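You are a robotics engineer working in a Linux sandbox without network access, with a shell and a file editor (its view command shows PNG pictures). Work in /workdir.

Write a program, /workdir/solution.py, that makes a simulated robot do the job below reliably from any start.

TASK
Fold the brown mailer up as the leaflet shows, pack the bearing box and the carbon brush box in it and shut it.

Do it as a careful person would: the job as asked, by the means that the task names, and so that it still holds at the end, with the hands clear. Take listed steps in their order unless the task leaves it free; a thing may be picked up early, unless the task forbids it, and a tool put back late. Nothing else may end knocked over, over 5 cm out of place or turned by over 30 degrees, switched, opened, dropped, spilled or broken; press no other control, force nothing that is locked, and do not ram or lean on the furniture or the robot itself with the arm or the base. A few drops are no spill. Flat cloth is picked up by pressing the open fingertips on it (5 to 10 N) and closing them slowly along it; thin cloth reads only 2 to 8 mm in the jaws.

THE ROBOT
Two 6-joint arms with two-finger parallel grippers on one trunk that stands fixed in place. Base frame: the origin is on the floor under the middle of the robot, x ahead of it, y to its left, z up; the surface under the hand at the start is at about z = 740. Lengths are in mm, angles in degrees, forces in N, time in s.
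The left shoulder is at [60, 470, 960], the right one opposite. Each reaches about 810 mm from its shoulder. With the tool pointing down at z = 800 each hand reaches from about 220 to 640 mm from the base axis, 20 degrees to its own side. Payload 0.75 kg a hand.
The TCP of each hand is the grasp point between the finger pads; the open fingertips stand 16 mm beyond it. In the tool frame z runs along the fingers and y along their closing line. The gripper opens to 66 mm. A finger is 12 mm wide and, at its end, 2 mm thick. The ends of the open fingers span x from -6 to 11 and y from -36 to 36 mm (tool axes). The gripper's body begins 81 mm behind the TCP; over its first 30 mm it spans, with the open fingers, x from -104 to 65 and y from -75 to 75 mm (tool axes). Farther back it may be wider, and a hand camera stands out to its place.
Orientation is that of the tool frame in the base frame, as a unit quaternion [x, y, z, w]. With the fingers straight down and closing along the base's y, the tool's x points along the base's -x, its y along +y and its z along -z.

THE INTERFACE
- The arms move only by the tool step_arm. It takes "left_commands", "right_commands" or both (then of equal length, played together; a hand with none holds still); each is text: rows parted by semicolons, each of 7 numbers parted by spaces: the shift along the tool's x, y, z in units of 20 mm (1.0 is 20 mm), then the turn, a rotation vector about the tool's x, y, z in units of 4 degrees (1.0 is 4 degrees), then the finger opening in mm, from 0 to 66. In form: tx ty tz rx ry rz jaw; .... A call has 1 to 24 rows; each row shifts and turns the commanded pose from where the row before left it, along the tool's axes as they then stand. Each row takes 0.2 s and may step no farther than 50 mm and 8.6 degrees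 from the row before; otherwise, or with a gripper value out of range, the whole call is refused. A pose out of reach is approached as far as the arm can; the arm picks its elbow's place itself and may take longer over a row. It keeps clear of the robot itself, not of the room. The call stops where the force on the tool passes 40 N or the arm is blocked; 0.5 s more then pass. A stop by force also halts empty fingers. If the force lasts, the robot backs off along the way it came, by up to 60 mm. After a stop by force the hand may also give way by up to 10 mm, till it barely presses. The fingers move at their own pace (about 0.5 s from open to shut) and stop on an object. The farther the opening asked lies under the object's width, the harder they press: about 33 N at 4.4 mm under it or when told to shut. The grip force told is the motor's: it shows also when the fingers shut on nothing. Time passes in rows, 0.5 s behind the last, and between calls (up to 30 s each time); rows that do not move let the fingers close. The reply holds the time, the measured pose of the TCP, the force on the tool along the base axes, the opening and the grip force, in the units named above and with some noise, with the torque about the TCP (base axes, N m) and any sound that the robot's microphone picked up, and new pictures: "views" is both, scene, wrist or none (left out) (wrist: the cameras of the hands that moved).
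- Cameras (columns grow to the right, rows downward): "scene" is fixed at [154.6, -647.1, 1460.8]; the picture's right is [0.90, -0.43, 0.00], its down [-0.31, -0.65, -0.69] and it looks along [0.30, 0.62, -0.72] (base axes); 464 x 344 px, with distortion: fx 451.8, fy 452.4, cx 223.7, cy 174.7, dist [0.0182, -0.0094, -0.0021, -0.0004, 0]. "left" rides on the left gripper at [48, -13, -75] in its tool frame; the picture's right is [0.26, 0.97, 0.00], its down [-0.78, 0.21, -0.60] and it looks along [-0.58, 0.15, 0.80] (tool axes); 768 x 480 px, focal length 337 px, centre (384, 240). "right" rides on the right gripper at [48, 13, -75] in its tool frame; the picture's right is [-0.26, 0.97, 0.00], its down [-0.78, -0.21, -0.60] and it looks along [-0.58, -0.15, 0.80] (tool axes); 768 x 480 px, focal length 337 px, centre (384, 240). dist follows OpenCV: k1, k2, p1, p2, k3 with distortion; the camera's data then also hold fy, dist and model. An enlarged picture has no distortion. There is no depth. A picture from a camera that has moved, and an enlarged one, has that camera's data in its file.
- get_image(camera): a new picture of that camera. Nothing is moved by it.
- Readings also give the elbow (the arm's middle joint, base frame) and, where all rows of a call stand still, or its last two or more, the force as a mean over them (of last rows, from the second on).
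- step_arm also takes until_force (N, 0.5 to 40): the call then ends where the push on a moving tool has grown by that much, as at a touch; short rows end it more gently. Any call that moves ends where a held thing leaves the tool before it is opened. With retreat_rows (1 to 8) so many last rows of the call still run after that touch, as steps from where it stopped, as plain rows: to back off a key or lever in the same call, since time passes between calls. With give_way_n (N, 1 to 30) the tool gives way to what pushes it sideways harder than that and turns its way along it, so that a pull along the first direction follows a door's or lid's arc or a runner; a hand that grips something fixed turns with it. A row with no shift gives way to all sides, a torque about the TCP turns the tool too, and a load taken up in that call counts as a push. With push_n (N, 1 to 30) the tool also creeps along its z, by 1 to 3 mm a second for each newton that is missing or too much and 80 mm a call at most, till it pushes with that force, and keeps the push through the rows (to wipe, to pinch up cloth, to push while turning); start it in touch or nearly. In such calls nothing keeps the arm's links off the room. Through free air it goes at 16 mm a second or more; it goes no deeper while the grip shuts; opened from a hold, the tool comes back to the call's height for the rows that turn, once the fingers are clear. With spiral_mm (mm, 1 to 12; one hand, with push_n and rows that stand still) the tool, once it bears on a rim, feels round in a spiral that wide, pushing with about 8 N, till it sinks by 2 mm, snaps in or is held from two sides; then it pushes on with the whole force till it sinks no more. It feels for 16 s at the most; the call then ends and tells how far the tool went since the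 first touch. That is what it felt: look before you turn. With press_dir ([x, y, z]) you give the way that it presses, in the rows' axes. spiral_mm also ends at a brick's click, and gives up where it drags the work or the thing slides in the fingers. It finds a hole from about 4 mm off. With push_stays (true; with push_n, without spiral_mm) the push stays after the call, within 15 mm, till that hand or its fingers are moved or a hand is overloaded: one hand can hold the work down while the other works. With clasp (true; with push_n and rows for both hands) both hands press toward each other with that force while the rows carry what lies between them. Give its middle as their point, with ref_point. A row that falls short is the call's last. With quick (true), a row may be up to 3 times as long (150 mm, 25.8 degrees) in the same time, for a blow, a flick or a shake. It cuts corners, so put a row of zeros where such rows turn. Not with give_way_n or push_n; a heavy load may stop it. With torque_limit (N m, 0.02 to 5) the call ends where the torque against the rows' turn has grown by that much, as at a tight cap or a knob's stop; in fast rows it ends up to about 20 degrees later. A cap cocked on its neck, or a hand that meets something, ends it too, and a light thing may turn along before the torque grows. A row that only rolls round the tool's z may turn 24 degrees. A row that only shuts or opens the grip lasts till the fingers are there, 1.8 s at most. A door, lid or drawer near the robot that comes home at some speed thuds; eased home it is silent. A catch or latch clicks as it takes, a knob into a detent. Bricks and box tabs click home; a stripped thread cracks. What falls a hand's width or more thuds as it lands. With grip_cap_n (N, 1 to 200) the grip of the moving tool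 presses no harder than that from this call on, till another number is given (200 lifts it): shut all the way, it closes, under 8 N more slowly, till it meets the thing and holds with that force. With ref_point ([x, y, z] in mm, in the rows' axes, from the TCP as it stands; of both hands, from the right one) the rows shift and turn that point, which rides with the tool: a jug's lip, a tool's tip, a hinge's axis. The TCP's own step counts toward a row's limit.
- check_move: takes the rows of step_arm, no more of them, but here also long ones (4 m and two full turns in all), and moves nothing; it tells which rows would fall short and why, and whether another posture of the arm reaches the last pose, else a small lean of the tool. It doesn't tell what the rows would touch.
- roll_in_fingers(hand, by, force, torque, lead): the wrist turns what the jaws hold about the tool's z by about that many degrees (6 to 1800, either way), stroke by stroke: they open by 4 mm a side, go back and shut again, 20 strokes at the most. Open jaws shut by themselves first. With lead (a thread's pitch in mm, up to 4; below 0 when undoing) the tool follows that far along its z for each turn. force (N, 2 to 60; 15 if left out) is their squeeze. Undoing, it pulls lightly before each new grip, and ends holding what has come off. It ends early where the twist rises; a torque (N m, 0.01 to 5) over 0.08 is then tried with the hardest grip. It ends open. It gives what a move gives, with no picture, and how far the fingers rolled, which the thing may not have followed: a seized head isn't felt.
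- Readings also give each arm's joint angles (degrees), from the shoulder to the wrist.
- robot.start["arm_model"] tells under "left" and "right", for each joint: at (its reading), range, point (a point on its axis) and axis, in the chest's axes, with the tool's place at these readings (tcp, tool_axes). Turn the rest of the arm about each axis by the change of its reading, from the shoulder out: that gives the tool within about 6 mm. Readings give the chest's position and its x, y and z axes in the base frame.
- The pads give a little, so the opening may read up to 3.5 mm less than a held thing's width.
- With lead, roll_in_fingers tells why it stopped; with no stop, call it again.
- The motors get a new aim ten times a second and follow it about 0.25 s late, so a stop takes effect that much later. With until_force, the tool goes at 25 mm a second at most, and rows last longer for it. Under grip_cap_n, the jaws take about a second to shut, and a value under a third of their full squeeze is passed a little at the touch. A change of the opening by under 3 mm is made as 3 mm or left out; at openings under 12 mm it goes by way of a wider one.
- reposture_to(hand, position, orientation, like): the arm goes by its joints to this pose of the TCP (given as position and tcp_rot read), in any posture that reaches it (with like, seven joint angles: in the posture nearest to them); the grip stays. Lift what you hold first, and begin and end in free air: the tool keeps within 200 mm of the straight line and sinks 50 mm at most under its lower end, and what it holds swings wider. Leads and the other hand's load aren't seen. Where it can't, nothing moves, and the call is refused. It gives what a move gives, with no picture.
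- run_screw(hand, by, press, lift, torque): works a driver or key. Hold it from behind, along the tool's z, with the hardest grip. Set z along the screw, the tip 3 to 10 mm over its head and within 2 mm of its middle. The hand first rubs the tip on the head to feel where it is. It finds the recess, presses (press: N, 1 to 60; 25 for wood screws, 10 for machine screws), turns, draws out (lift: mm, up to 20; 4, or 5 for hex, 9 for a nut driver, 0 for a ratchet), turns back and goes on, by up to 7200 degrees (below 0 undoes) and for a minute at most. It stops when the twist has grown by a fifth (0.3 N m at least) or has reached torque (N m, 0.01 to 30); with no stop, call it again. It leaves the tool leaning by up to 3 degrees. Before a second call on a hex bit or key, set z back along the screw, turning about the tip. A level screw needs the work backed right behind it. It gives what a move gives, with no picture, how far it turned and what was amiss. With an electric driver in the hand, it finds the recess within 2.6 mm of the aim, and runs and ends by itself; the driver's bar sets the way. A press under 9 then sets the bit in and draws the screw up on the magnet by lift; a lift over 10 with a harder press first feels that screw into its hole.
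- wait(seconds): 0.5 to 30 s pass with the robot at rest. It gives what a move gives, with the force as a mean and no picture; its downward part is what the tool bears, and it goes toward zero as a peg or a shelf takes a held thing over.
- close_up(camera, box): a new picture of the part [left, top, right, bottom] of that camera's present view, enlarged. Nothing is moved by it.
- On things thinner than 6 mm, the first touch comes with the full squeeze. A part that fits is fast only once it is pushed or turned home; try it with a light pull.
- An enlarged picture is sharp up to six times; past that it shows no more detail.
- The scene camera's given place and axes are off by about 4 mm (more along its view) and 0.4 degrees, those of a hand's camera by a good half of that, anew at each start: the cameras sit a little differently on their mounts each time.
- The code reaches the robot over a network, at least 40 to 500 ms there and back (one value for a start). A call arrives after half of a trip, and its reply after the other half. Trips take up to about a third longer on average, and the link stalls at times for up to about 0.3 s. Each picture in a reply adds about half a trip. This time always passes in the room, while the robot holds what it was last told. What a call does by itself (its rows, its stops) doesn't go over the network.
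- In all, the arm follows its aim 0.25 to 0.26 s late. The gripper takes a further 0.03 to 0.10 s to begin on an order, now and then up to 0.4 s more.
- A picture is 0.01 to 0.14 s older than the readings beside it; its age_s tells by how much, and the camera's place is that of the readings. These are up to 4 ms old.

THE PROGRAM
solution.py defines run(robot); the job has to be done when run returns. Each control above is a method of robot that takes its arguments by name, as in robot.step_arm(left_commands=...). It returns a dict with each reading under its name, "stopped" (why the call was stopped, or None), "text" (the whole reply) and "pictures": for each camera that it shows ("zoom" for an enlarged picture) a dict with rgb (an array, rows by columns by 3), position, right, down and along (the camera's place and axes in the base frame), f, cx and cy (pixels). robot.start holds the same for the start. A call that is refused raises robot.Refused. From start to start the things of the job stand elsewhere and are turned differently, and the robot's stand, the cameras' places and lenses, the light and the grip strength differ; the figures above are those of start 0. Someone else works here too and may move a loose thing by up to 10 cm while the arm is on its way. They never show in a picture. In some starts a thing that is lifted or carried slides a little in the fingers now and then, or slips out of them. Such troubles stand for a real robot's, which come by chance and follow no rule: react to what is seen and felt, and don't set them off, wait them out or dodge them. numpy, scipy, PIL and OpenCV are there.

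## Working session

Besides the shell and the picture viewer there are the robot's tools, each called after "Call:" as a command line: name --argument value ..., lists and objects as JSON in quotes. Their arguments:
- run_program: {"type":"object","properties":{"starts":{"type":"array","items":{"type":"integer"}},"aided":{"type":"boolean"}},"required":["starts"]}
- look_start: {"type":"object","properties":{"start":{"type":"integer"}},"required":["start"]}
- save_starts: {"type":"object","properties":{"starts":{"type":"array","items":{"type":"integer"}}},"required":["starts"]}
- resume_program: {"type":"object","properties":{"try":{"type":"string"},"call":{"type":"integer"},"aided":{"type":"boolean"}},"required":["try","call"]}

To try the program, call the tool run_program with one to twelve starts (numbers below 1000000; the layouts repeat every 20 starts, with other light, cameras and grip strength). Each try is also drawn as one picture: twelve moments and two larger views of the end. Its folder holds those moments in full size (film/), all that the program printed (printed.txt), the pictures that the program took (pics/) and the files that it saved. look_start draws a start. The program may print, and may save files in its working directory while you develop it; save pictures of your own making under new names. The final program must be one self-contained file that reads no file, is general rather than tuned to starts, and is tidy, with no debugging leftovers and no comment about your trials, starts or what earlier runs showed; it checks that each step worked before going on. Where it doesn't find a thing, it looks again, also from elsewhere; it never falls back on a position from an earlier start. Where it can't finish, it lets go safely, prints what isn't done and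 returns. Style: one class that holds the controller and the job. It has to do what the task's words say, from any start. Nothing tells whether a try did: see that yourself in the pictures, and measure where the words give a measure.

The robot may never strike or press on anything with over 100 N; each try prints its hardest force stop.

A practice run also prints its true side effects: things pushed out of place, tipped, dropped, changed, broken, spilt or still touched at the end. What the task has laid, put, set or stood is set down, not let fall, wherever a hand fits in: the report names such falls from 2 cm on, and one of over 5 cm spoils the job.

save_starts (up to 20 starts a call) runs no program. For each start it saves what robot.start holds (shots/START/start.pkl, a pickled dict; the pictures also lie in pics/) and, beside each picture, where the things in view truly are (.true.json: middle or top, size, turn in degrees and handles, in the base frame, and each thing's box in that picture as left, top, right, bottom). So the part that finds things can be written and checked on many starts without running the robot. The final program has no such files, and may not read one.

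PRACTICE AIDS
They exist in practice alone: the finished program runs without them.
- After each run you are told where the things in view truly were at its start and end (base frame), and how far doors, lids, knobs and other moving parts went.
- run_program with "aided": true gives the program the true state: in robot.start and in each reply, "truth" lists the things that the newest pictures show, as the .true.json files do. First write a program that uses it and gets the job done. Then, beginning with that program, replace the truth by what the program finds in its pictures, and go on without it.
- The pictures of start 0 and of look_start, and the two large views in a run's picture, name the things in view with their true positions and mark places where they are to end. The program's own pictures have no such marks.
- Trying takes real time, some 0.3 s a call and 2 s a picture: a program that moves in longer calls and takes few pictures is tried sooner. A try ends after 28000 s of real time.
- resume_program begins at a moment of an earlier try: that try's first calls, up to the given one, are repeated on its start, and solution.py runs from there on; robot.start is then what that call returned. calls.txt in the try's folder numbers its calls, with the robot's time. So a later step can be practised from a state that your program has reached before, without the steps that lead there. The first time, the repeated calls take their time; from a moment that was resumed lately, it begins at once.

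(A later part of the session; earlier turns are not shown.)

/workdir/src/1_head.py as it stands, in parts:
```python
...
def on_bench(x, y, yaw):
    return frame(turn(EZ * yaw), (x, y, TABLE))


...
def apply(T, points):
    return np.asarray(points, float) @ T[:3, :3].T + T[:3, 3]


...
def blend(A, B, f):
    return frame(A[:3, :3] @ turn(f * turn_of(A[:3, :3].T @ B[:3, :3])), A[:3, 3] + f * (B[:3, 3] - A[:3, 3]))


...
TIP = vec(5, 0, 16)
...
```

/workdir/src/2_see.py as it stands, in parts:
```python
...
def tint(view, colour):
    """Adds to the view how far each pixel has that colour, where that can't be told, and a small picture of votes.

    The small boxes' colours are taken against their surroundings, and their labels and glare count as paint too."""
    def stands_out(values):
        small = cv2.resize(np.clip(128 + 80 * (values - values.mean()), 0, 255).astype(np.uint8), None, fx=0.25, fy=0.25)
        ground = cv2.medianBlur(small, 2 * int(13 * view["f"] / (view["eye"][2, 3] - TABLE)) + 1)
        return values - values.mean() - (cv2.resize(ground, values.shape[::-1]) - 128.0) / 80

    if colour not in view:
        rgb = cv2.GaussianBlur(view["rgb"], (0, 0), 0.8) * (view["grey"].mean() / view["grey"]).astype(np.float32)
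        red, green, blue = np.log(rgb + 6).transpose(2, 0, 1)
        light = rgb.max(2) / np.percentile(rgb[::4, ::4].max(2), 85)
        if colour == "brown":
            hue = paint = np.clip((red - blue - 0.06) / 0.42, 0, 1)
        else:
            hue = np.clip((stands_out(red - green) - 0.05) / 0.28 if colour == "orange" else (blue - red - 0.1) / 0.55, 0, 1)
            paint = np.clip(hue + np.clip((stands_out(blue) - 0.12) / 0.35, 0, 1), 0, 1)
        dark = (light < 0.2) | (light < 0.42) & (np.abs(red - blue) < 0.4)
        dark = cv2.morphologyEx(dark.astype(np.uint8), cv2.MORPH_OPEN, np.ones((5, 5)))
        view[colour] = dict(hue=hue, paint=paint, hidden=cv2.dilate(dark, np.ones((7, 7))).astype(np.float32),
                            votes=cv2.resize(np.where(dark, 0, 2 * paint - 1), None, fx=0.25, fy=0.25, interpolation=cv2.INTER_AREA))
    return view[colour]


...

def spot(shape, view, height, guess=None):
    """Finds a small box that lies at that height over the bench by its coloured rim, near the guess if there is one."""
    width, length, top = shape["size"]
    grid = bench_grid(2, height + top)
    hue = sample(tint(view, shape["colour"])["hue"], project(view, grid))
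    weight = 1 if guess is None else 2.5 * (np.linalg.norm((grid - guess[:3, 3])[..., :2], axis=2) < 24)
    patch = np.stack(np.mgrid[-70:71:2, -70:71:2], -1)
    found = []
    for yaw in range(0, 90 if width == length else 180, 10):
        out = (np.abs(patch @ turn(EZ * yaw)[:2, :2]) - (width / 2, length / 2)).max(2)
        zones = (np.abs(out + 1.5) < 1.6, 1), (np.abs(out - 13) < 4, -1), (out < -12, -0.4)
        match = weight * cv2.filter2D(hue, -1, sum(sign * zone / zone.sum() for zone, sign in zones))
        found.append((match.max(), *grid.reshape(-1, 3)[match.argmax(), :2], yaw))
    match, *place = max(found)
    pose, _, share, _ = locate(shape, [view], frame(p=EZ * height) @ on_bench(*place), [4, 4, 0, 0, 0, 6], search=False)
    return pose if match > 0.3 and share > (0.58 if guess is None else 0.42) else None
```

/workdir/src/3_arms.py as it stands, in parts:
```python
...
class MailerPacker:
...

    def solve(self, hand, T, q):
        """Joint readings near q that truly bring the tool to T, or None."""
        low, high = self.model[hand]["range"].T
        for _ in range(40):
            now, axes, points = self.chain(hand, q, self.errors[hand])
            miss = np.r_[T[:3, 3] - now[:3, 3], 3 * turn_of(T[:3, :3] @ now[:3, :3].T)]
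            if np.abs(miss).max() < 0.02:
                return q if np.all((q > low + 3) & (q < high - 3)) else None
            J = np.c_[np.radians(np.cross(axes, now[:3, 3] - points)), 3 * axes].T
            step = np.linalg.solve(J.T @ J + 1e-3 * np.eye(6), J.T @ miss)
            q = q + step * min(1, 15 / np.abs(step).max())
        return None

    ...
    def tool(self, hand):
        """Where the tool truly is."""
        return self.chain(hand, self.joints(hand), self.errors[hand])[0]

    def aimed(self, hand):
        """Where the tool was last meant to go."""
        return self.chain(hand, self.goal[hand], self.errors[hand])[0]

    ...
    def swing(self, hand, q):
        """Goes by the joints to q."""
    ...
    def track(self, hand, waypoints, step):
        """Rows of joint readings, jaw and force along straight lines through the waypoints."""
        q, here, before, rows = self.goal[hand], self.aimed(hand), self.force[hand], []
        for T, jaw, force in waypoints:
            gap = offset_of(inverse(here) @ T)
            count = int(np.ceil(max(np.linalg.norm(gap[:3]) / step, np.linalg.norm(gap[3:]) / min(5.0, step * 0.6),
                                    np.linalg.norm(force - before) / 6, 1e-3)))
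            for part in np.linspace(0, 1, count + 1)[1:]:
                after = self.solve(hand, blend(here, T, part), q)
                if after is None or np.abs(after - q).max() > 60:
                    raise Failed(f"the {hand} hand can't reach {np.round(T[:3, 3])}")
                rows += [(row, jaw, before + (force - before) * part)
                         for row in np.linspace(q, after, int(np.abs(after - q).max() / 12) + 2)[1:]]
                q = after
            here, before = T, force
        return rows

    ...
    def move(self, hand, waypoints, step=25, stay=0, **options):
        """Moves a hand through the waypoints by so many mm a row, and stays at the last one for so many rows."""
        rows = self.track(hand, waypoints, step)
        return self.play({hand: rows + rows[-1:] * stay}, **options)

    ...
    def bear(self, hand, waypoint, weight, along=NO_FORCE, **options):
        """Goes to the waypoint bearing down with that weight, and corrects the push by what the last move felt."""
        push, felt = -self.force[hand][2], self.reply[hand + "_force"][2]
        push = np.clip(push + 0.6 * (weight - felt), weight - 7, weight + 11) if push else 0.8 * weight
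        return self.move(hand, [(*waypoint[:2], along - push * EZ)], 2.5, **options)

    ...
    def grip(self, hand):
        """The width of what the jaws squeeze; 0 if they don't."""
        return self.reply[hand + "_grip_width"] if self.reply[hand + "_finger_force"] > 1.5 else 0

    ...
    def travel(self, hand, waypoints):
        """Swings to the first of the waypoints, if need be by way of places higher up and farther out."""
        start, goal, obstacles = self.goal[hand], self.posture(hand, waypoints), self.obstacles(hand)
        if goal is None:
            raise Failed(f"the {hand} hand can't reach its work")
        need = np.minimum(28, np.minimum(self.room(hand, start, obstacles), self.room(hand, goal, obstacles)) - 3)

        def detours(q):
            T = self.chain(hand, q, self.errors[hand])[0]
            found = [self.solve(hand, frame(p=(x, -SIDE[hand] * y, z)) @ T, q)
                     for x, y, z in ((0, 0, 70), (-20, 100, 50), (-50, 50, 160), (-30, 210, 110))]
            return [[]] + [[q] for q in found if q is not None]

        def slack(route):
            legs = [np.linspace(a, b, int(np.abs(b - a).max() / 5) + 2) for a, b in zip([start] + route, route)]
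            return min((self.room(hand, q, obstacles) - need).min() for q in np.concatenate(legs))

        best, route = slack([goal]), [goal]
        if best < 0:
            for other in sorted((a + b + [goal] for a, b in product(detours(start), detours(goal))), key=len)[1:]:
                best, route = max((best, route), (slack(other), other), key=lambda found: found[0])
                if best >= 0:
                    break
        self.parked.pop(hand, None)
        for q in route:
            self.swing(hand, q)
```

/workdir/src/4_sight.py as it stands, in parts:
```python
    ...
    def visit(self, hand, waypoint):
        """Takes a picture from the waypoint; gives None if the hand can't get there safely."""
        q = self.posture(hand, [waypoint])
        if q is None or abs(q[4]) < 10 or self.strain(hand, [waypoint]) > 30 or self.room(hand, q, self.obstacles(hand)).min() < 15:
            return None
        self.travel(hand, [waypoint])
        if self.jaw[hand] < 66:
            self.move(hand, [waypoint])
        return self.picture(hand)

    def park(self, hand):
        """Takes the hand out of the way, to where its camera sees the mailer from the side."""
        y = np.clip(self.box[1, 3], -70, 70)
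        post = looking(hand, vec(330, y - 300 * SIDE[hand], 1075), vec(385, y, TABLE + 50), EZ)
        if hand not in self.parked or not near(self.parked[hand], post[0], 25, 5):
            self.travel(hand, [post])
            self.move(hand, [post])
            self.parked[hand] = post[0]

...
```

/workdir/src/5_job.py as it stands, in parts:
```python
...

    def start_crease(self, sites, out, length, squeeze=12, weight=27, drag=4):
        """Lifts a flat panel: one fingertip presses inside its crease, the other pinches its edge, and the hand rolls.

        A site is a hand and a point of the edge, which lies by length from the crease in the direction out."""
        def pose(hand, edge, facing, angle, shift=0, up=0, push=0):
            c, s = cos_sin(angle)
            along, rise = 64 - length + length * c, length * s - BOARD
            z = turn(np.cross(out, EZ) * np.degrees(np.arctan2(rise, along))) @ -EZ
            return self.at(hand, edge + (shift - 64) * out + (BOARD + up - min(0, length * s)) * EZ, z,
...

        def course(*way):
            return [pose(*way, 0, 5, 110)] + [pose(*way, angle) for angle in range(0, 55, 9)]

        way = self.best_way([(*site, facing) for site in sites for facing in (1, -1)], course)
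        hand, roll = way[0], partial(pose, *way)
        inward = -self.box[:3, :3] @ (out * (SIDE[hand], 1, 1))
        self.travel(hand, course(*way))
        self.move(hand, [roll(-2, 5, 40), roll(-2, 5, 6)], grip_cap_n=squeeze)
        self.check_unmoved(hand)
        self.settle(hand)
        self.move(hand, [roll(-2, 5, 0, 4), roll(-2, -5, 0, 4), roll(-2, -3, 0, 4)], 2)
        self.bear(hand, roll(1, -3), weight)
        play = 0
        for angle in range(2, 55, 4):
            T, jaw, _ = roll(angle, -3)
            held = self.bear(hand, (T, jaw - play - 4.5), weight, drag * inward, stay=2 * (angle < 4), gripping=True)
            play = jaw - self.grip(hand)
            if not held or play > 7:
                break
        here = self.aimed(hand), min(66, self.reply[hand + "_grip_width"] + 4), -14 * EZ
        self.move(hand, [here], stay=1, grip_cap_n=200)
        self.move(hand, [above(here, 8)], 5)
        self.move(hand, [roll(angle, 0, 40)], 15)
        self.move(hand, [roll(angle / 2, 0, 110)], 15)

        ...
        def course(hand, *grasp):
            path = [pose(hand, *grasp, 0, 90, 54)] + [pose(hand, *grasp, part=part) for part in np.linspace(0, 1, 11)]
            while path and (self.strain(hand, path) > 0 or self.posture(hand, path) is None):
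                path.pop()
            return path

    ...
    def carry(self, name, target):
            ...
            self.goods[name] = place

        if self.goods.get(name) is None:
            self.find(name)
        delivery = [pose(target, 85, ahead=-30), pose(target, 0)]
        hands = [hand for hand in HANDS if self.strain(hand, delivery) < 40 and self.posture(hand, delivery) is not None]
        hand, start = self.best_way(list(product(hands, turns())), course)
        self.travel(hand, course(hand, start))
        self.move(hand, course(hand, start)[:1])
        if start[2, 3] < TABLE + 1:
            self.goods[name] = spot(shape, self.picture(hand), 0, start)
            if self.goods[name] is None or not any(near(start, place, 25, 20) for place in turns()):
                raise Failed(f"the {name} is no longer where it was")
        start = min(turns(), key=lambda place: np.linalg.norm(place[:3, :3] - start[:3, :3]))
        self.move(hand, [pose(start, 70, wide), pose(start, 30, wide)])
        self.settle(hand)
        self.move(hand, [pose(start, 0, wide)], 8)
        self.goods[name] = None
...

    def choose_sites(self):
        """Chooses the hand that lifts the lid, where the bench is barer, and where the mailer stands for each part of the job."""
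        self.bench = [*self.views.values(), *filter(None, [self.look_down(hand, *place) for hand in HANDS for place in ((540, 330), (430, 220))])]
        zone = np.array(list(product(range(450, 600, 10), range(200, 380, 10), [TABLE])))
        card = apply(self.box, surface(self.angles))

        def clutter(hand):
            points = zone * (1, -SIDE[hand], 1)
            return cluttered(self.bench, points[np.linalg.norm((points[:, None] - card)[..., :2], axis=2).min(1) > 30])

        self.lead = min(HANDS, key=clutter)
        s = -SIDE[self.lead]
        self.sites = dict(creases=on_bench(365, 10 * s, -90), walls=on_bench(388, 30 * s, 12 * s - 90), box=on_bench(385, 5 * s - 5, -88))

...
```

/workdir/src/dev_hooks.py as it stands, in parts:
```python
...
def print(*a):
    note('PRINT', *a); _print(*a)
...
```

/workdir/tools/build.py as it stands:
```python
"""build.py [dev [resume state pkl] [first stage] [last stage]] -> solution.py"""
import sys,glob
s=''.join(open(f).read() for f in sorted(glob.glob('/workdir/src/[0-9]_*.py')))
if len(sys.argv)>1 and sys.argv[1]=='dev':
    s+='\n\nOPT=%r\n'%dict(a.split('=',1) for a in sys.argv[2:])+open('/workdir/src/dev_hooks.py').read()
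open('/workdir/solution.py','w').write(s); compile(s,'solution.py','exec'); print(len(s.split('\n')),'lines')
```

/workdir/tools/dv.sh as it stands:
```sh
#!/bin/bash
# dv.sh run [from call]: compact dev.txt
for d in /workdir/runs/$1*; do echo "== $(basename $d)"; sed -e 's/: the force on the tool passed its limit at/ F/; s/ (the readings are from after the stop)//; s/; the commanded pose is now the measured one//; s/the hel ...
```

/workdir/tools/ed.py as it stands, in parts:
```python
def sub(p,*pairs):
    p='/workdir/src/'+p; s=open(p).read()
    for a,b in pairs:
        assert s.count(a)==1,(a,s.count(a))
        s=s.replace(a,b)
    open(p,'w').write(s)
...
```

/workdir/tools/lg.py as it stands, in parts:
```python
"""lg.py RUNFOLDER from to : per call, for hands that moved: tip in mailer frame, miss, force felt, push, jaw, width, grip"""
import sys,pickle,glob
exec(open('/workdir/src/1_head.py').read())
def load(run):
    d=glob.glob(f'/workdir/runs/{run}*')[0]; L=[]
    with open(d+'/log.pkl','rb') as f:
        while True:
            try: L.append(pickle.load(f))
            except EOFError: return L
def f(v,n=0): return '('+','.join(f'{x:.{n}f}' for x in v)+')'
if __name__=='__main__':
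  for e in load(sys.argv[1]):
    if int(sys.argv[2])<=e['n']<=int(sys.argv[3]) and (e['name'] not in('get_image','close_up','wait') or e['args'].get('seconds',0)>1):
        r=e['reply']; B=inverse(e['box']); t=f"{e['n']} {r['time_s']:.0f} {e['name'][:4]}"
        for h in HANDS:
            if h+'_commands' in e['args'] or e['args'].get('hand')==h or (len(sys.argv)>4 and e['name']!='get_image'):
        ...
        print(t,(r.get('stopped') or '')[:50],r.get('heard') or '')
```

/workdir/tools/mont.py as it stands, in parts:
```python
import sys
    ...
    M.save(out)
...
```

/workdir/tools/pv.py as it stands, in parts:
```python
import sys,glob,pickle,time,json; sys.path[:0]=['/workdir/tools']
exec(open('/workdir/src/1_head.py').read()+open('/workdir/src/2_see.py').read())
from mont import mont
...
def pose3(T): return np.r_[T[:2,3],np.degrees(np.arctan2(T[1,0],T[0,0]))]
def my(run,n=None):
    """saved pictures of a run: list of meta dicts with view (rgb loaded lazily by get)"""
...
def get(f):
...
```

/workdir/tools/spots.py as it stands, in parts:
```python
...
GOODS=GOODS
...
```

```bash
cd /workdir && cat tools/smoke.py | head -40; ls runs/070_start5/state runs/070_start9/state | head -20; python3 tools/lg.py 070_start5 76 82; python3 - <<'E'
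import sys; sys.argv=['x']
exec(open('/workdir/tools/lg.py').read().split("if __name__")[0])
for e in load('070_start5'):
    if 76<e['n']<82: print(e['n'],e['name'],e['goal']['left'].round())
import pickle
d=pickle.load(open('/workdir/runs/070_start5/state/0.pkl','rb')); print(d['model']['left']['range'])
E
```

```text
"""smoke.py [layout] [calls]: runs the built solution.py (dev or not) on the fake robot for a while, in /tmp/smoke"""
import sys,os,shutil,runpy
args=sys.argv[1:]; __name__='lib'
exec(open('/workdir/tools/dry2.py').read())
shutil.rmtree('/tmp/smoke',ignore_errors=True); os.makedirs('/tmp/smoke'); os.chdir('/tmp/smoke')
G=runpy.run_path('/workdir/solution.py'); n=int(args[0]) if args else 17
class R(Fake):
    def reply(s):
        if s.calls>int(args[1] if len(args)>1 else 150): raise SystemExit
        return dict(super().reply(),time_s=s.t)
    def tr(s):
        T=truth(n); T['brown mailer'].update(centre=list(s.box[:3,3]),tilt=0); return [dict(t,now=t.get('now',0)) for t in T.values()]
    def get_image(s,camera): return dict(super().get_image(camera),truth=s.tr())
    def close_up(s,camera,box): return dict(stopped=None,text='',pictures={'zoom':dict(rgb=np.zeros((30,30,3),np.uint8))},truth=s.tr())
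r=R(n); r.start['truth']=r.tr(); C=G['MailerPacker']; old=C.__init__
def init(s,robot): robot.c=s; old(s,robot)
C.__init__=init
try: G['run'](r)
except SystemExit: pass
if os.path.exists('dev.txt'): print(open('dev.txt').read()[:2500])
runs/070_start5/state:
0.pkl
108.pkl
118.pkl
128.pkl
138.pkl
148.pkl
77.pkl
87.pkl
98.pkl

runs/070_start9/state:
0.pkl
109.pkl
129.pkl
156.pkl
165.pkl
174.pkl
192.pkl
211.pkl
78 95 repo l(-103,81,111) e(-0.6,-0.3,-0.1) F(-5,2,1) p(0,0,0) j66/66.0 g0  
79 96 step l(-103,81,112) e(0.1,-0.4,0.1) F(-3,1,0) p(0,0,0) j66/66.0 g0  
80 98 step l(-103,81,124) e(-0.8,-0.5,0.2) F(-0,1,-2) p(0,0,0) j66/66.0 g0  
81 99 step l(-103,86,232) e(-0.6,2.0,1.0) F(-1,-0,-3) p(0,0,0) j66/66.0 g0  
82 102 repo l(-176,153,267) e(0.5,-0.2,0.8) F(3,-0,-0) p(0,0,0) j66/66.0 g0  
77 get_image [  18.  -11.  142.  -79.  -49. -135.]
78 reposture_to [  50.   29.   86.    2.   66. -171.]
79 step_arm [  50.   29.   86.    3.   66. -171.]
80 step_arm [  50.   28.   85.    2.   68. -171.]
81 step_arm [  50.   23.   72.    2.   86. -170.]
[[-175.  175.]
 [-104.   70.]
 [   2.  178.]
 [-175.  175.]
 [-105.  126.]
 [-175.  175.]]
```

```bash
cd /workdir && tools/dv.sh 070_start1 0 200 | grep -i "brush" | head -3; cat tools/spots.py; ls runs/070_start1/my | grep jpg | awk -F_ '$1>250 && $1<360 || $1>833 && $1<852' | tr '\n' ' '
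```

```text
[333] make_room carbon brush box try0 |carbon brush box (518,-379,89) off (-149.5,-128.4,-22.1) age 0 |look 342 t485 (334,46,-127) off(-0.1,-0.7,-0.4)
[805] <lambda> try0 |look 833 t1288 (380,0,-87) off(0.2,0.1,-0.3) lt96/92 |packed? bearing box True truly (-29.0,3.7,-89.7) |bearing box (385,31,4) off (-2.4,-1.9,0.7) age 0 |packed? carbon brush box 
PRINT Trouble: the carbon brush box is no longer where it was |look 846 t1306 (380,0,-87) off(0.2,0.4,-0.2) lt96/92 |packed? carbon brush box False truly (284.1,-51.1,-161.8)
"""spots.py runs... : checks spot() on the saved pictures"""
import sys; A=sys.argv[1:]
exec(open('/workdir/tools/pv.py').read())
GOODS=GOODS
def cases(runs):
    for r in runs:
        for d in sorted(glob.glob(f'/workdir/runs/{r}*')):
            last=None
            for f in my(d.split('/')[-1]):
                if 'zoom' in f: continue
                m=pickle.load(open(f+'.pkl','rb'))
                if m['op'] not in ('make_room','<lambda>','carry','pack_one'): continue
                hand=f.split('_')[-1]
                for name,(shape,own,_) in GOODS.items():
                    t=m['truth'].get(name)
                    if not t or t['call']!=m['n']: continue
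                    h=3 if t['centre'][2]>750 else 0
                    if t['centre'][2]>760: continue
                    T=m['W']@on_bench(*t['centre'][:2],t['yaw']+90)@frame(p=h*EZ)
                    u=project(m['view'],T[:3,3]+9*EZ); dist=np.linalg.norm(T[:3,3]-m['view']['eye'][:3,3])
                    parked=hand in m['parked']
                    if parked and not (h and hand!=own): continue
                    if 60<u[0]<700 and 40<u[1]<440 and dist<520: yield f,name,T,h,dist,parked
if __name__=='__main__':
    bad=[];n=0;E=[]
    for f,name,T,h,dist,parked in cases(A):
        v,m=get(f); shape=GOODS[name][0]
        cor=project(v,apply(T,shape['corners'][:,1:]+9*EZ))
        if sample(tint(v,'brown')['hidden'],cor,1).sum()>1.5: continue
        P=spot(shape,v,h); n+=1
        e=None if P is None else pose3(inverse(T)@P)
        if e is not None: e[2]=(e[2]+45)%90-45
        if e is None or np.abs(e).max()>4: bad.append(f); print(f.split('runs/')[1],name[:4],h,int(dist),e)
        else: E.append(e)
    print(n,'cases',len(bad),'bad; rms',np.sqrt((np.array(E)**2).mean(0)))
0253_left.jpg 0275_left.jpg 0277_right.jpg 0280_left.jpg 0283_left.jpg 0286_right.jpg 0289_right.jpg 0295_left.jpg 0297_right.jpg 0300_left.jpg 0304_left.jpg 0312_right.jpg 0322_left.jpg 0324_right.jpg 0327_left.jpg 0331_left.jpg 0333_right.jpg 0336_right.jpg 0340_left.jpg 0342_right.jpg 0346_right.jpg 0837_right.jpg 0844_left.jpg 0846_right.jpg 0849_right.jpg 
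```

```bash
cd /workdir && python3 tools/mont.py view/m.png 2 0.8 runs/070_start1/my/0336_right.jpg runs/070_start1/my/0837_right.jpg; OMP_NUM_THREADS=2 timeout 500 python3 tools/spots.py 070
```

```text
070_start2/my/0768_left carb 3 477 None
070_start4/my/0819_left carb 3 474 None
070_start7/my/0662_left carb 3 475 None
64 cases 3 bad; rms [1.27 1.5  0.86]
```

View /workdir/view/m.png

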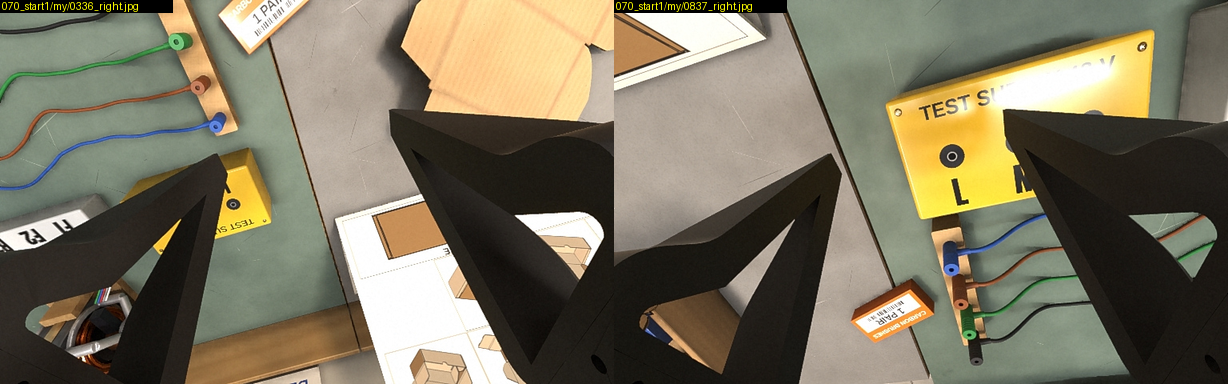

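```bash
cd /workdir && cat > /tmp/e.py <<'E'
exec(open('/workdir/tools/ed.py').read())
sub('src/2_see.py',
 ('hue = np.clip((stands_out(red - green) - 0.05) / 0.28 if colour == "orange" else (blue - red - 0.1) / 0.55, 0, 1)',
  'yellow = np.maximum(green - blue - 2.5 * np.maximum(red - green, 0), 0)\n            hue = np.clip((stands_out(red - green) - yellow - 0.05) / 0.28 if colour == "orange" else (blue - red - 0.1) / 0.55, 0, 1)'))
E
cat tools/ed.py | head -20; python3 /tmp/e.py
cat > tools/false.py <<'E'
"""false.py runs... : global spot() on every unparked bench picture; prints finds that are not at the truth, and misses"""
import sys; A=sys.argv[1:]
exec(open('/workdir/tools/pv.py').read())
src=open('/workdir/src/2_see.py').read(); src=src[src.index('def spot('):].replace('    return pose if','    global INFO; INFO=match,share,pose\n    return pose if'); exec(src)
G=[];Bd=[]
for r in A:
  for d in sorted(glob.glob(f'/workdir/runs/{r}*')):
    for f in my(d.split('/')[-1]):
        if 'zoom' in f: continue
        m=pickle.load(open(f+'.pkl','rb')); hand=f.split('_')[-1]
        if m['op'] not in ('make_room','<lambda>','choose_sites') or hand in m['parked'] or m['view']['eye'][2,3]<1030: continue
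        v,m=get(f)
        for name,(shape,own,_) in GOODS.items():
            t=m['truth'].get(name)
            if not t: continue
            P=spot(shape,v,0); T=m['W']@on_bench(*t['centre'][:2],0); e=np.linalg.norm((INFO[2]-T)[:2,3])
            if e<6: G.append(INFO[:2])
            else: Bd.append(INFO[:2])
            if (P is not None and e>6) or (P is None and e<6) or (e>6 and INFO[0]>.2 and INFO[1]>.45): print(f.split('runs/')[1],name[:4],'FOUND' if P is not None else 'none','err',int(e),np.round(INFO[:2],2),pose3(INFO[2]).round())
print(len(G),np.percentile(G,[0,10,50],axis=0).T,len(Bd),np.percentile(Bd,[90,100],axis=0).T)
E
(OMP_NUM_THREADS=1 timeout 550 python3 tools/false.py 070 > /tmp/a.txt &  OMP_NUM_THREADS=1 timeout 550 python3 tools/spots.py 06 070 > /tmp/b.txt; wait); cat /tmp/a.txt /tmp/b.txt
```

```text
def sub(p,*pairs):
    p='/workdir/src/'+p; s=open(p).read()
    for a,b in pairs:
        assert s.count(a)==1,(a,s.count(a))
        s=s.replace(a,b)
    open(p,'w').write(s)
def block(p,start,end,new):
    """replaces from start up to (not including) end"""
    p='/workdir/src/'+p; s=open(p).read(); assert s.count(start)==1,(start,s.count(start)); i=s.index(start); j=s.index(end,i+1) if end else len(s)
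    open(p,'w').write(s[:i]+new+s[j:])
070_start1/my/0286_right carb none err 127 [0.35 0.53] [ 406. -398.   -1.]
070_start1/my/0336_right carb FOUND err 197 [0.34 0.62] [ 518. -379.   89.]
070_start1/my/0849_right carb FOUND err 197 [0.31 0.65] [ 519. -379.   89.]
070_start1/my/0879_right carb FOUND err 197 [0.32 0.61] [ 518. -378.   89.]
070_start1/my/0895_right carb FOUND err 197 [0.32 0.64] [ 518. -379.   89.]
070_start1/my/0911_right carb FOUND err 197 [0.32 0.65] [ 518. -379.   89.]
070_start4/my/0208_right carb FOUND err 219 [0.35 0.69] [ 517. -418.   90.]
070_start9/my/0118_right carb none err 278 [0.4  0.48] [ 622. -262.    2.]
51 [[0.39 0.49 0.66]
 [0.62 0.69 0.97]] 77 [[0.33 0.55]
 [0.5  0.69]]Traceback (most recent call last):
  File "/tmp/e.py", line 2, in <module>
    sub('src/2_see.py',
    ~~~^^^^^^^^^^^^^^^^
     ('hue = np.clip((stands_out(red - green) - 0.05) / 0.28 if colour == "orange" else (blue - red - 0.1) / 0.55, 0, 1)',
     ^^^^^^^^^^^^^^^^^^^^^^^^^^^^^^^^^^^^^^^^^^^^^^^^^^^^^^^^^^^^^^^^^^^^^^^^^^^^^^^^^^^^^^^^^^^^^^^^^^^^^^^^^^^^^^^^^^^^^
      'yellow = np.maximum(green - blue - 2.5 * np.maximum(red - green, 0), 0)\n            hue = np.clip((stands_out(red - green) - yellow - 0.05) / 0.28 if colour == "orange" else (blue - red - 0.1) / 0.55, 0, 1)'))
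      ^^^^^^^^^^^^^^^^^^^^^^^^^^^^^^^^^^^^^^^^^^^^^^^^^^^^^^^^^^^^^^^^^^^^^^^^^^^^^^^^^^^^^^^^^^^^^^^^^^^^^^^^^^^^^^^^^^^^^^^^^^^^^^^^^^^^^^^^^^^^^^^^^^^^^^^^^^^^^^^^^^^^^^^^^^^^^^^^^^^^^^^^^^^^^^^^^^^^^^^^^^^^^^^^^^^
  File "<string>", line 2, in sub
FileNotFoundError: [Errno 2] No such file or directory: '/workdir/src/src/2_see.py'
Traceback (most recent call last):
  File "/workdir/tools/spots.py", line 26, in <module>
    for f,name,T,h,dist,parked in cases(A):
                                  ~~~~~^^^
  File "/workdir/tools/spots.py", line 12, in cases
    if m['op'] not in ('make_room','<lambda>','carry','pack_one'): continue
       ~^^^^^^
TypeError: tuple indices must be integers or slices, not str
```

```bash
cd /workdir && sed -i "s#'src/2_see.py'#'2_see.py'#" /tmp/e.py && python3 /tmp/e.py; (OMP_NUM_THREADS=1 timeout 550 python3 tools/false.py 070 064 065 066 > /tmp/a.txt &  OMP_NUM_THREADS=1 timeout 550 python3 tools/spots.py 064 065 066 067 068 069 070 > /tmp/b.txt; wait); cat /tmp/a.txt /tmp/b.txt
```

```text
070_start0/my/0173_right carb none err 181 [0.3  0.48] [ 401. -492.  180.]
070_start1/my/0286_right carb none err 127 [0.36 0.52] [ 406. -398.   -0.]
070_start1/my/0336_right carb none err 130 [0.3  0.48] [ 410. -398.  176.]
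070_start1/my/0849_right carb none err 130 [0.31 0.5 ] [ 411. -398.  177.]
070_start1/my/0879_right carb none err 130 [0.31 0.5 ] [ 410. -398.  176.]
070_start1/my/0895_right carb none err 130 [0.31 0.47] [ 410. -398.  176.]
070_start1/my/0911_right carb none err 130 [0.31 0.5 ] [ 410. -398.  176.]
070_start4/my/0208_right carb none err 199 [0.31 0.48] [ 405. -440.    2.]
070_start9/my/0118_right carb none err 278 [0.4  0.48] [ 622. -262.    2.]
066_start18/my/0118_right carb none err 199 [0.32 0.51] [ 405. -393.    1.]
066_start2/my/0144_left bear none err 4 [0.22 0.6 ] [417. 168.   4.]
106 [[0.22 0.49 0.67]
 [0.6  0.7  0.95]] 142 [[0.32 0.56]
 [0.42 0.54]]
068_start17/my/0781_right bear 3 235 None
068_start17/my/0781_right carb 3 222 None
068_start17/my/0796_right bear 3 420 None
068_start17/my/0812_right carb 3 223 None
068_start17/my/0832_left carb 3 470 None
068_start17/my/0838_right bear 3 233 None
068_start17/my/0838_right carb 3 220 None
068_start17/my/0846_left carb 3 470 None
068_start17/my/0877_right bear 3 421 None
068_start17/my/0889_right carb 3 373 None
068_start17/my/0899_right bear 3 236 None
068_start17/my/0899_right carb 3 221 None
070_start2/my/0768_left carb 3 477 None
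070_start4/my/0819_left carb 3 474 None
070_start7/my/0662_left carb 3 475 None
133 cases 15 bad; rms [1.47 1.41 0.82]
```

```bash
cd /workdir && cat > /tmp/e.py <<'E'
exec(open('/workdir/tools/ed.py').read())
sub('2_see.py',('weight = 1 if guess is None else 2.5 *','weight = 1 if guess is None else 3.3 *'),
 ('return pose if match > 0.3 and share > (0.58 if guess is None else 0.42) else None','return pose if match > 0.4 and share > (0.6 if guess is None else 0.42) else None'))
sub('3_arms.py',('def solve(self, hand, T, q):\n        """Joint readings near q that truly bring the tool to T, or None."""','def solve(self, hand, T, q, margin=6):\n        """Joint readings near q that truly bring the tool to T and keep that margin from their stops, or None."""'),
 ('(q > low + 3) & (q < high - 3)','(q > low + margin) & (q < high - margin)'),
 ('after = self.solve(hand, blend(here, T, part), q)','after = self.solve(hand, blend(here, T, part), q, 2)'))
E
python3 /tmp/e.py; python3 tools/lg.py 070_start6 554 574 all | cut -c1-190; echo;  python3 tools/lg.py 070_start3 500 520 all | cut -c1-190
```

```text
554 943 repo l(-167,-20,103) e(0.4,-0.4,0.7) F(-1,-4,1) p(0,0,0) j66/66.0 g0 r(234,9,267) e(0.7,0.9,0.5) F(1,2,-1) p(0,0,0) j66/65.8 g0  
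555 946 step l(-115,-13,22) e(0.2,-0.6,3.0) F(-2,-3,1) p(0,0,0) j0/0.0 g14 r(234,9,267) e(0.7,0.9,0.4) F(-0,2,-1) p(0,0,0) j66/65.8 g0  
558 949 step l(-114,-12,8) e(1.1,-0.4,1.7) F(-3,-3,2) p(0,0,0) j0/0.0 g15 r(234,8,267) e(0.7,0.8,0.5) F(-0,2,-2) p(0,0,0) j66/65.8 g0  
559 951 step l(-116,-14,4) e(-0.9,-2.1,-2.3) F(2,3,30) p(0,0,-26) j0/0.0 g14 r(234,8,267) e(0.7,0.7,0.6) F(-0,2,-2) p(0,0,0) j66/65.8 g0  
560 955 repo l(-117,-15,4) e(-1.7,-2.6,-2.3) F(2,3,31) p(0,0,-26) j0/0.0 g14 r(170,148,58) e(-0.2,-0.5,0.7) F(2,-4,2) p(0,0,0) j66/65.8 g0  
561 958 step l(-117,-15,4) e(-2.1,-2.9,-2.3) F(1,2,28) p(0,0,-26) j0/0.0 g14 r(91,170,66) e(12.7,21.3,9.0) F(11,0,6) p(0,0,0) j0/0.0 g15  
562 960 step l(-117,-15,5) e(-2.2,-3.1,-2.1) F(1,1,30) p(0,0,-26) j0/0.0 g14 r(66,122,89) e(0.1,-0.7,-0.6) F(-2,6,-3) p(0,0,-1) j0/0.0 g15  
563 962 step l(-117,-15,5) e(-2.4,-3.2,-2.1) F(1,2,29) p(0,0,-26) j0/0.0 g14 r(56,75,81) e(-0.2,-7.3,-4.3) F(-3,4,-3) p(-0,-2,-2) j0/0.0 g15  
564 965 step l(-118,-15,5) e(-2.5,-3.4,-2.0) F(-0,1,29) p(0,0,-26) j0/0.0 g14 r(46,41,67) e(-0.3,-7.1,-4.0) F(-3,4,-2) p(-0,-3,-3) j0/0.0 g15  
565 966 step l(-118,-15,5) e(-2.6,-3.5,-2.0) F(1,1,28) p(0,0,-26) j0/0.0 g14 r(34,19,47) e(0.1,-8.8,-7.0) F(-3,3,-2) p(-0,-3,-4) j0/0.0 g14  
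566 968 step l(-118,-16,5) e(-2.7,-3.5,-2.0) F(1,-0,29) p(0,0,-26) j0/0.0 g14 r(28,11,29) e(2.4,-10.2,-11.0) F(-4,3,-3) p(-0,-3,-6) j0/0.0 g15  
567 970 step l(-118,-16,4) e(-2.8,-3.6,-2.3) F(-1,0,27) p(0,0,-26) j0/0.0 g15 r(31,9,14) e(6.8,-7.9,-13.5) F(4,-2,1) p(-0,-1,-12) j0/0.0 g15  
568 977 wait l(-118,-16,4) e(-3.0,-3.7,-2.3) F(0,-1,28) p(0,0,-26) j0/0.0 g15 r(29,10,14) e(5.1,-6.8,-13.2) F(1,-1,1) p(-0,-1,-12) j0/0.0 g14  
569 979 step l(-118,-16,4) e(-3.1,-3.7,-2.3) F(-0,-0,29) p(0,0,-26) j0/0.0 g14 r(38,18,29) e(2.7,-2.2,-7.2) F(-3,1,-3) p(0,0,-4) j0/0.0 g15  
570 981 step l(-118,-16,4) e(-3.2,-3.8,-2.3) F(0,1,28) p(0,0,-26) j0/0.0 g14 r(43,40,56) e(-2.0,-0.7,1.7) F(3,-4,2) p(0,0,0) j0/0.0 g14  
571 984 step l(-118,-16,4) e(-3.2,-3.8,-2.3) F(0,-0,28) p(0,0,-26) j0/0.0 g15 r(60,81,58) e(-0.2,0.4,1.1) F(3,-4,1) p(0,0,0) j0/0.0 g15  
572 986 step l(-118,-16,5) e(-3.3,-3.8,-2.3) F(-0,0,28) p(0,0,-26) j0/0.0 g15 r(198,89,60) e(-1.8,2.3,1.5) F(-2,4,-3) p(0,0,0) j0/0.0 g15  
573 988 step l(-114,-12,20) e(0.8,-0.2,1.0) F(2,3,-4) p(0,0,0) j0/0.0 g14 r(199,89,60) e(-0.6,1.9,1.4) F(-1,3,-2) p(0,0,0) j0/0.0 g14  
574 990 step l(-165,-19,105) e(2.6,0.1,1.9) F(2,3,-3) p(0,0,0) j0/0.0 g14 r(199,89,60) e(-0.5,1.8,1.5) F(-1,2,-3) p(0,0,0) j0/0.0 g15  

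500 670 repo l(-166,-20,103) e(0.8,-0.4,0.5) F(-1,-3,1) p(0,0,0) j66/65.9 g0 r(235,-0,267) e(0.8,1.2,1.3) F(0,2,-3) p(0,0,0) j66/65.9 g0  
501 673 step l(-115,-13,19) e(-0.2,-0.9,0.5) F(-2,-3,2) p(0,0,0) j0/0.0 g23 r(235,-1,267) e(0.9,1.1,1.3) F(-0,2,-2) p(0,0,0) j66/65.9 g0  
504 675 step l(-114,-12,7) e(0.5,0.1,0.3) F(-2,-2,2) p(0,0,0) j0/0.0 g22 r(235,-1,267) e(1.0,0.9,1.3) F(1,3,-1) p(0,0,0) j66/65.9 g0  
505 677 step l(-116,-14,5) e(-1.3,-1.8,-1.5) F(1,3,28) p(0,0,-26) j0/0.0 g23 r(236,-1,267) e(1.1,0.9,1.3) F(-1,3,-1) p(0,0,0) j66/65.9 g0  
506 678 step l(-116,-14,5) e(-1.3,-2.0,-1.5) F(0,3,31) p(0,0,-28) j0/0.0 g23 r(236,-1,268) e(1.1,0.9,1.4) F(-0,2,-1) p(0,0,0) j66/65.9 g0  
507 681 repo l(-116,-14,5) e(-1.4,-2.3,-1.6) F(1,1,31) p(0,0,-28) j0/0.0 g23 r(169,149,58) e(-0.8,-0.4,1.0) F(1,-5,2) p(0,0,0) j66/65.9 g0  
508 683 step l(-117,-15,5) e(-1.6,-2.8,-1.8) F(1,3,32) p(0,0,-28) j0/0.0 g23 r(78,149,58) e(0.2,0.4,0.7) F(4,-5,2) p(0,0,0) j0/0.0 g23  
509 686 step l(-117,-15,5) e(-1.6,-3.0,-1.7) F(-0,1,32) p(0,0,-28) j0/0.0 g23 r(67,123,88) e(0.7,0.7,-1.3) F(-2,6,-4) p(0,0,-1) j0/0.0 g23  
510 688 step l(-117,-15,5) e(-1.7,-3.2,-1.7) F(-0,1,31) p(0,0,-28) j0/0.0 g22 r(56,81,83) e(0.4,-1.2,-2.9) F(-2,7,-2) p(0,-2,-2) j0/0.0 g23  
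511 689 step l(-117,-15,5) e(-1.7,-3.3,-1.7) F(1,1,31) p(0,0,-28) j0/0.0 g23 r(46,46,69) e(0.0,-1.8,-2.3) F(-1,6,-1) p(0,-3,-3) j0/0.0 g23  
512 691 step l(-117,-15,5) e(-1.7,-3.3,-1.7) F(1,0,30) p(0,0,-28) j0/0.0 g23 r(35,26,50) e(1.1,-1.8,-4.0) F(-2,5,-2) p(0,-3,-4) j0/0.0 g23  
513 692 step l(-117,-15,5) e(-1.7,-3.4,-1.8) F(1,-0,30) p(0,0,-28) j0/0.0 g23 r(26,18,42) e(0.0,-3.1,2.4) F(3,3,6) p(0,-3,-6) j0/0.0 g23  
514 694 step l(-117,-15,5) e(-1.8,-3.3,-1.7) F(-0,1,26) p(0,0,-28) j0/0.0 g23 r(24,21,34) e(0.1,3.6,6.8) F(2,5,13) p(0,-1,-12) j0/0.0 g23  
515 694 step l(-117,-15,5) e(-1.8,-3.4,-1.7) F(0,0,31) p(0,0,-28) j0/0.0 g23 r(26,23,30) e(1.6,5.8,2.9) F(-6,9,15) p(0,-1,-18) j0/0.0 g23  
516 701 wait l(-117,-16,5) e(-1.9,-3.6,-1.7) F(-0,0,31) p(0,0,-28) j0/0.0 g23 r(27,19,27) e(2.8,2.0,0.0) F(-9,8,11) p(0,-1,-18) j0/0.0 g23  
517 703 step l(-117,-16,5) e(-1.9,-3.6,-1.7) F(0,-0,30) p(0,0,-28) j0/0.0 g23 r(35,23,35) e(-0.2,2.1,-1.0) F(-2,3,0) p(0,0,-4) j0/0.0 g23  
518 705 step l(-117,-16,5) e(-2.0,-3.7,-1.7) F(-0,1,30) p(0,0,-28) j0/0.0 g23 r(46,41,55) e(0.6,0.1,1.1) F(3,-3,1) p(0,0,0) j0/0.0 g23  
519 707 step l(-117,-16,5) e(-2.0,-3.7,-1.7) F(-0,1,31) p(0,0,-28) j0/0.0 g23 r(60,80,58) e(0.0,-0.3,1.4) F(1,-5,1) p(0,0,0) j0/0.0 g22  
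520 709 step l(-117,-16,5) e(-2.0,-3.7,-1.7) F(-0,0,30) p(0,0,-28) j0/0.0 g23 r(199,89,60) e(-1.1,1.5,1.3) F(-2,4,-2) p(0,0,0) j0/0.0 g22  
```

```bash
cd /workdir && for s in 0 1 2 3 4 6 7 9; do tools/dv.sh 070_start$s 0 200 | grep -B1 "back_wall.*try0" | cut -c1-130; done; python3 tools/lg.py 070_start9 451 456 | cut -c1-120; ls runs/070_start6/my | grep jpg | awk -F_ '$1>545 && $1<585' | tr '\n' ' '
```

```text
[446] lift_lid right B try0 |look 475 t654 (389,-28,-100) off(-0.2,-0.8,0.1) B36/?
[475] back_wall right B try0 |look 508 t715 (386,-28,-101) off(-0.2,0.1,0.1) B89/?
[534] lift_lid left B try0 |look 563 t824 (395,31,-79) off(-1.5,-0.2,-0.2) B35/?
[563] back_wall left B try0 |look 596 t887 (394,30,-78) off(0.3,-0.5,0.4) B88/?
[420] lift_lid right B try0 |look 449 t612 (385,-31,-103) off(-0.5,-0.9,0.6) B34/?
[449] back_wall right B try0 |look 480 t671 (384,-30,-103) off(-0.8,-0.4,0.1) B88/?
[473] lift_lid right B try0 |look 499 t666 (386,-29,-100) off(0.5,-0.5,-0.1) B36/?
[499] back_wall right B try0 |look 530 t724 (384,-29,-101) off(0.4,0.2,0.3) B87/?
[493] lift_lid left B try0 |look 521 t804 (393,30,-78) off(-0.3,0.1,0.5) B36/? rfe-2/-18
[521] back_wall left B try0 |look 553 t868 (391,30,-77) off(0.2,0.3,0.2) B87/? rfe-2/-18
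[524] lift_lid right B try0 |look 553 t938 (385,-29,-102) off(-1.1,-0.7,0.5) B36/?
[553] back_wall right B try0 |look 582 t1004 (401,-18,-92) off(-1.0,-0.7,-0.5) B35/? rw4/10
[335] lift_lid left B try0 |look 363 t652 (395,33,-77) off(-0.4,0.3,-0.2) B36/?
[363] back_wall left B try0 |look 396 t724 (394,32,-76) off(0.5,0.7,0.6) B89/?
[416] lift_lid right B try0 |look 445 t652 (380,-29,-103) off(0.6,-0.7,0.7) B34/?
[445] back_wall right B try0 |look 475 t711 (396,-21,-94) off(0.4,-0.6,0.6) B31/? lbe-2/? rbe-0/?
451 663 step l(-115,-15,5) e(-0.2,-2.8,-1.8) F(1,3,29) p(0,0,-26) j0/0.0 g26  
452 664 step l(-116,-15,5) e(-0.9,-3.2,-1.6) F(-0,0,31) p(0,0,-27) j0/0.0 g26  
453 667 repo r(170,148,59) e(0.0,-0.9,1.6) F(1,-4,3) p(0,0,0) j66/65.8 g0  
454 670 step r(95,172,66) e(16.7,22.6,9.0) F(12,3,6) p(0,0,0) j0/0.0 g26  
455 672 step r(66,123,89) e(-0.0,0.1,-0.2) F(-3,5,-2) p(0,0,-1) j0/0.0 g26  
456 674 step r(55,78,83) e(-1.1,-5.1,-2.6) F(-3,4,-2) p(0,-2,-2) j0/0.0 g26  
0551_left.jpg 0553_right.jpg 0557_right.jpg 0580_left.jpg 0582_right.jpg 
```

```bash
cd /workdir && cat > /tmp/e.py <<'E'
exec(open('/workdir/tools/ed.py').read())
sub('3_arms.py',('''        for q in route:
            self.swing(hand, q)
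''','''        for q in route:
            self.swing(hand, q)
        if self.jaw[hand] != waypoints[0][1]:
            self.move(hand, waypoints[:1], stay=2)
'''),('"""Swings to the first of the waypoints, if need be by way of places higher up and farther out."""','"""Swings to the first of the waypoints, if need be by way of places higher up and farther out, and sets the jaws."""'))
sub('4_sight.py',('''        if self.jaw[hand] < 66:
            self.move(hand, [waypoint])
''',''),('''            self.travel(hand, [post])
            self.move(hand, [post])
''','''            self.travel(hand, [post])
'''))
sub('5_job.py',('''        self.move(hand, [roll(-2, 5, 0, 4), roll(-2, -5, 0, 4), roll(-2, -3, 0, 4)], 2)
        self.bear(hand, roll(1, -3), weight)
        play = 0
        for angle in range(2, 55, 4):
            T, jaw, _ = roll(angle, -3)
            held = self.bear(hand, (T, jaw - play - 4.5), weight, drag * inward, stay=2 * (angle < 4), gripping=True)
            play = jaw - self.grip(hand)
            if not held or play > 7:
                break
''','''        self.move(hand, [roll(-2, 5, 0, 4), roll(-2, -4, 0, 4)], 2)
        short = max(0, apply(self.aimed(hand) - self.tool(hand), TIP) @ inward)
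        self.move(hand, [roll(-2, -4 - short, 0, 4), roll(-2, -3, 0, 4)], 2)
        self.bear(hand, roll(1, -3), weight)
        self.bear(hand, (roll(2, -3)[0], 54), weight, drag * inward, stay=2)
        play = roll(2)[1] - self.grip(hand)
        for angle in range(6, 55, 4):
            T, jaw, _ = roll(angle, -3)
            if play > 8 or not self.bear(hand, (T, jaw - play - 6), weight, drag * inward, gripping=True) or not self.grip(hand):
                break
'''),('def start_crease(self, sites, out, length, squeeze=12,','def start_crease(self, sites, out, length, squeeze=18,'),
('self.move(hand, [roll(-2, 5, 40), roll(-2, 5, 6)], grip_cap_n=squeeze)','self.move(hand, [roll(-2, 5, 40), roll(-2, 5, 6)], grip_cap_n=squeeze * (1, 1, 0.7, 1.3)[self.tries % 4])'),
('        self.move(hand, course(hand, start)[:1])\n',''))
E
python3 /tmp/e.py; python3 tools/build.py dev resume=070_start3/625 peek=side_wall "do=s.attempt(partial(s.side_wall,'left'),['left outer'])"
```

```text
1499 lines
```

Call:
resume_program --try "070_start3" --call 625 --aided true

```text
start 3: the program ran to its end; ended at 963 s after 62 calls; force stops 0; side effects: none; picture: runs/073_start3/film.png
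truly, at the start (base frame, mm): brown mailer middle [400.0, -139.0, 741.0], turned -92.0 degrees; bearing box middle [515.0, 159.0, 749.0], turned -105.0 degrees; brown mailer inside top [404.0, -139.0, 743.0], turned -92.0 degrees; carbon brush box middle [510.0, -423.0, 748.0], turned -62.0 degrees; brown mailer right inner wall middle [393.0, -321.0, 741.0], turned to 0.0 degrees (shut 90.0, open 0.0); brown mailer right wall top middle [394.0, -291.0, 741.0], turned to 0.0 degrees (shut 90.0, open 0.0); brown mailer right outer wall middle [395.0, -260.0, 741.0], turned to -0.0 degrees (shut 90.0, open 0.0); brown mailer right back ear middle [478.0, -257.0, 741.0], turned to 0.0 degrees (shut 90.0, open 0.0); brown mailer right front ear middle [313.0, -250.0, 741.0], turned to -0.0 degrees (shut 90.0, open 0.0); brown mailer left inner wall middle [407.0, 43.0, 741.0], turned to 0.0 degrees (shut 90.0, open 0.0); brown mailer left wall top middle [405.0, 13.0, 741.0], turned to 0.0 degrees (shut 90.0, open 0.0); brown mailer left front ear middle [321.0, -21.0, 741.0], turned to -0.0 degrees (shut 90.0, open 0.0); brown mailer left outer wall middle [404.0, -18.0, 741.0], turned to -0.0 degrees (shut 90.0, open 0.0); brown mailer right lid wing middle [563.0, -247.0, 741.0], turned to 0.0 degrees (shut 90.0, open 0.0); green plug middle [398.0, -568.0, 770.0], turned -90.0 degrees; brown plug middle [436.0, -568.0, 770.0], turned -90.0 degrees
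truly, at the end (base frame, mm): brown mailer middle [376.0, -12.0, 741.0], turned -89.0 degrees; bearing box middle [538.0, 187.0, 749.0], turned -90.0 degrees; brown mailer inside top [380.0, -11.0, 743.0], turned -89.0 degrees; carbon brush box middle [510.0, -423.0, 748.0], turned -62.0 degrees; brown mailer left lid wing middle [437.0, 92.0, 852.0], turned to 1.2 degrees (shut 90.0, open 0.0); brown mailer right lid wing middle [442.0, -112.0, 852.0], turned to 0.0 degrees (shut 90.0, open 0.0); brown mailer left wall top middle [373.0, 116.0, 788.0], turned to 30.7 degrees (shut 90.0, open 0.0); brown mailer left inner wall middle [374.0, 91.0, 801.0], turned to 77.3 degrees (shut 90.0, open 0.0); brown mailer right inner wall middle [381.0, -192.0, 751.0], turned to 19.2 degrees (shut 90.0, open 0.0); brown mailer tuck flap middle [445.0, -10.0, 930.0], turned to -0.0 degrees (shut 90.0, open 0.0); brown mailer left outer wall middle [374.0, 99.0, 763.0], turned to 51.9 degrees (shut 90.0, open 0.0); brown mailer left front ear middle [342.0, 78.0, 768.0], turned to 88.9 degrees (shut 90.0, open 0.0); brown mailer right front ear middle [346.0, -102.0, 768.0], turned to 90.2 degrees (shut 90.0, open 0.0); brown mailer right wall top middle [380.0, -163.0, 742.0], turned to -0.0 degrees (shut 90.0, open 0.0); brown mailer left back ear middle [407.0, 80.0, 769.0], turned to 88.1 degrees (shut 90.0, open 0.0); brown mailer right back ear middle [412.0, -102.0, 769.0], turned to 87.9 degrees (shut 90.0, open 0.0)
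truly, parts that move: brown mailer right inner wall turns from 90 (shut) to 0 (open) degrees: 0 at the start, 0 to 48.8 on the way, 19.2 at the end; brown mailer right wall top turns from 90 (shut) to 0 (open) degrees: 0 at the start, 0 to 14 on the way, -0 at the end; brown mailer right outer wall turns from 90 (shut) to 0 (open) degrees: -0 at the start, -3.6 to 2.2 on the way, 0.2 at the end; brown mailer right back ear turns from 90 (shut) to 0 (open) degrees: 0 at the start, -30.4 to 153.5 on the way, 87.9 at the end; brown mailer right front ear turns from 90 (shut) to 0 (open) degrees: -0 at the start, -40.8 to 156.4 on the way, 90.2 at the end; brown mailer left inner wall turns from 90 (shut) to 0 (open) degrees: 0 at the start, 0 to 136 on the way, 77.3 at the end; brown mailer left wall top turns from 90 (shut) to 0 (open) degrees: 0 at the start, -0.2 to 60 on the way, 30.7 at the end; brown mailer left front ear turns from 90 (shut) to 0 (open) degrees: -0 at the start, -40.8 to 159.3 on the way, 88.9 at the end
```

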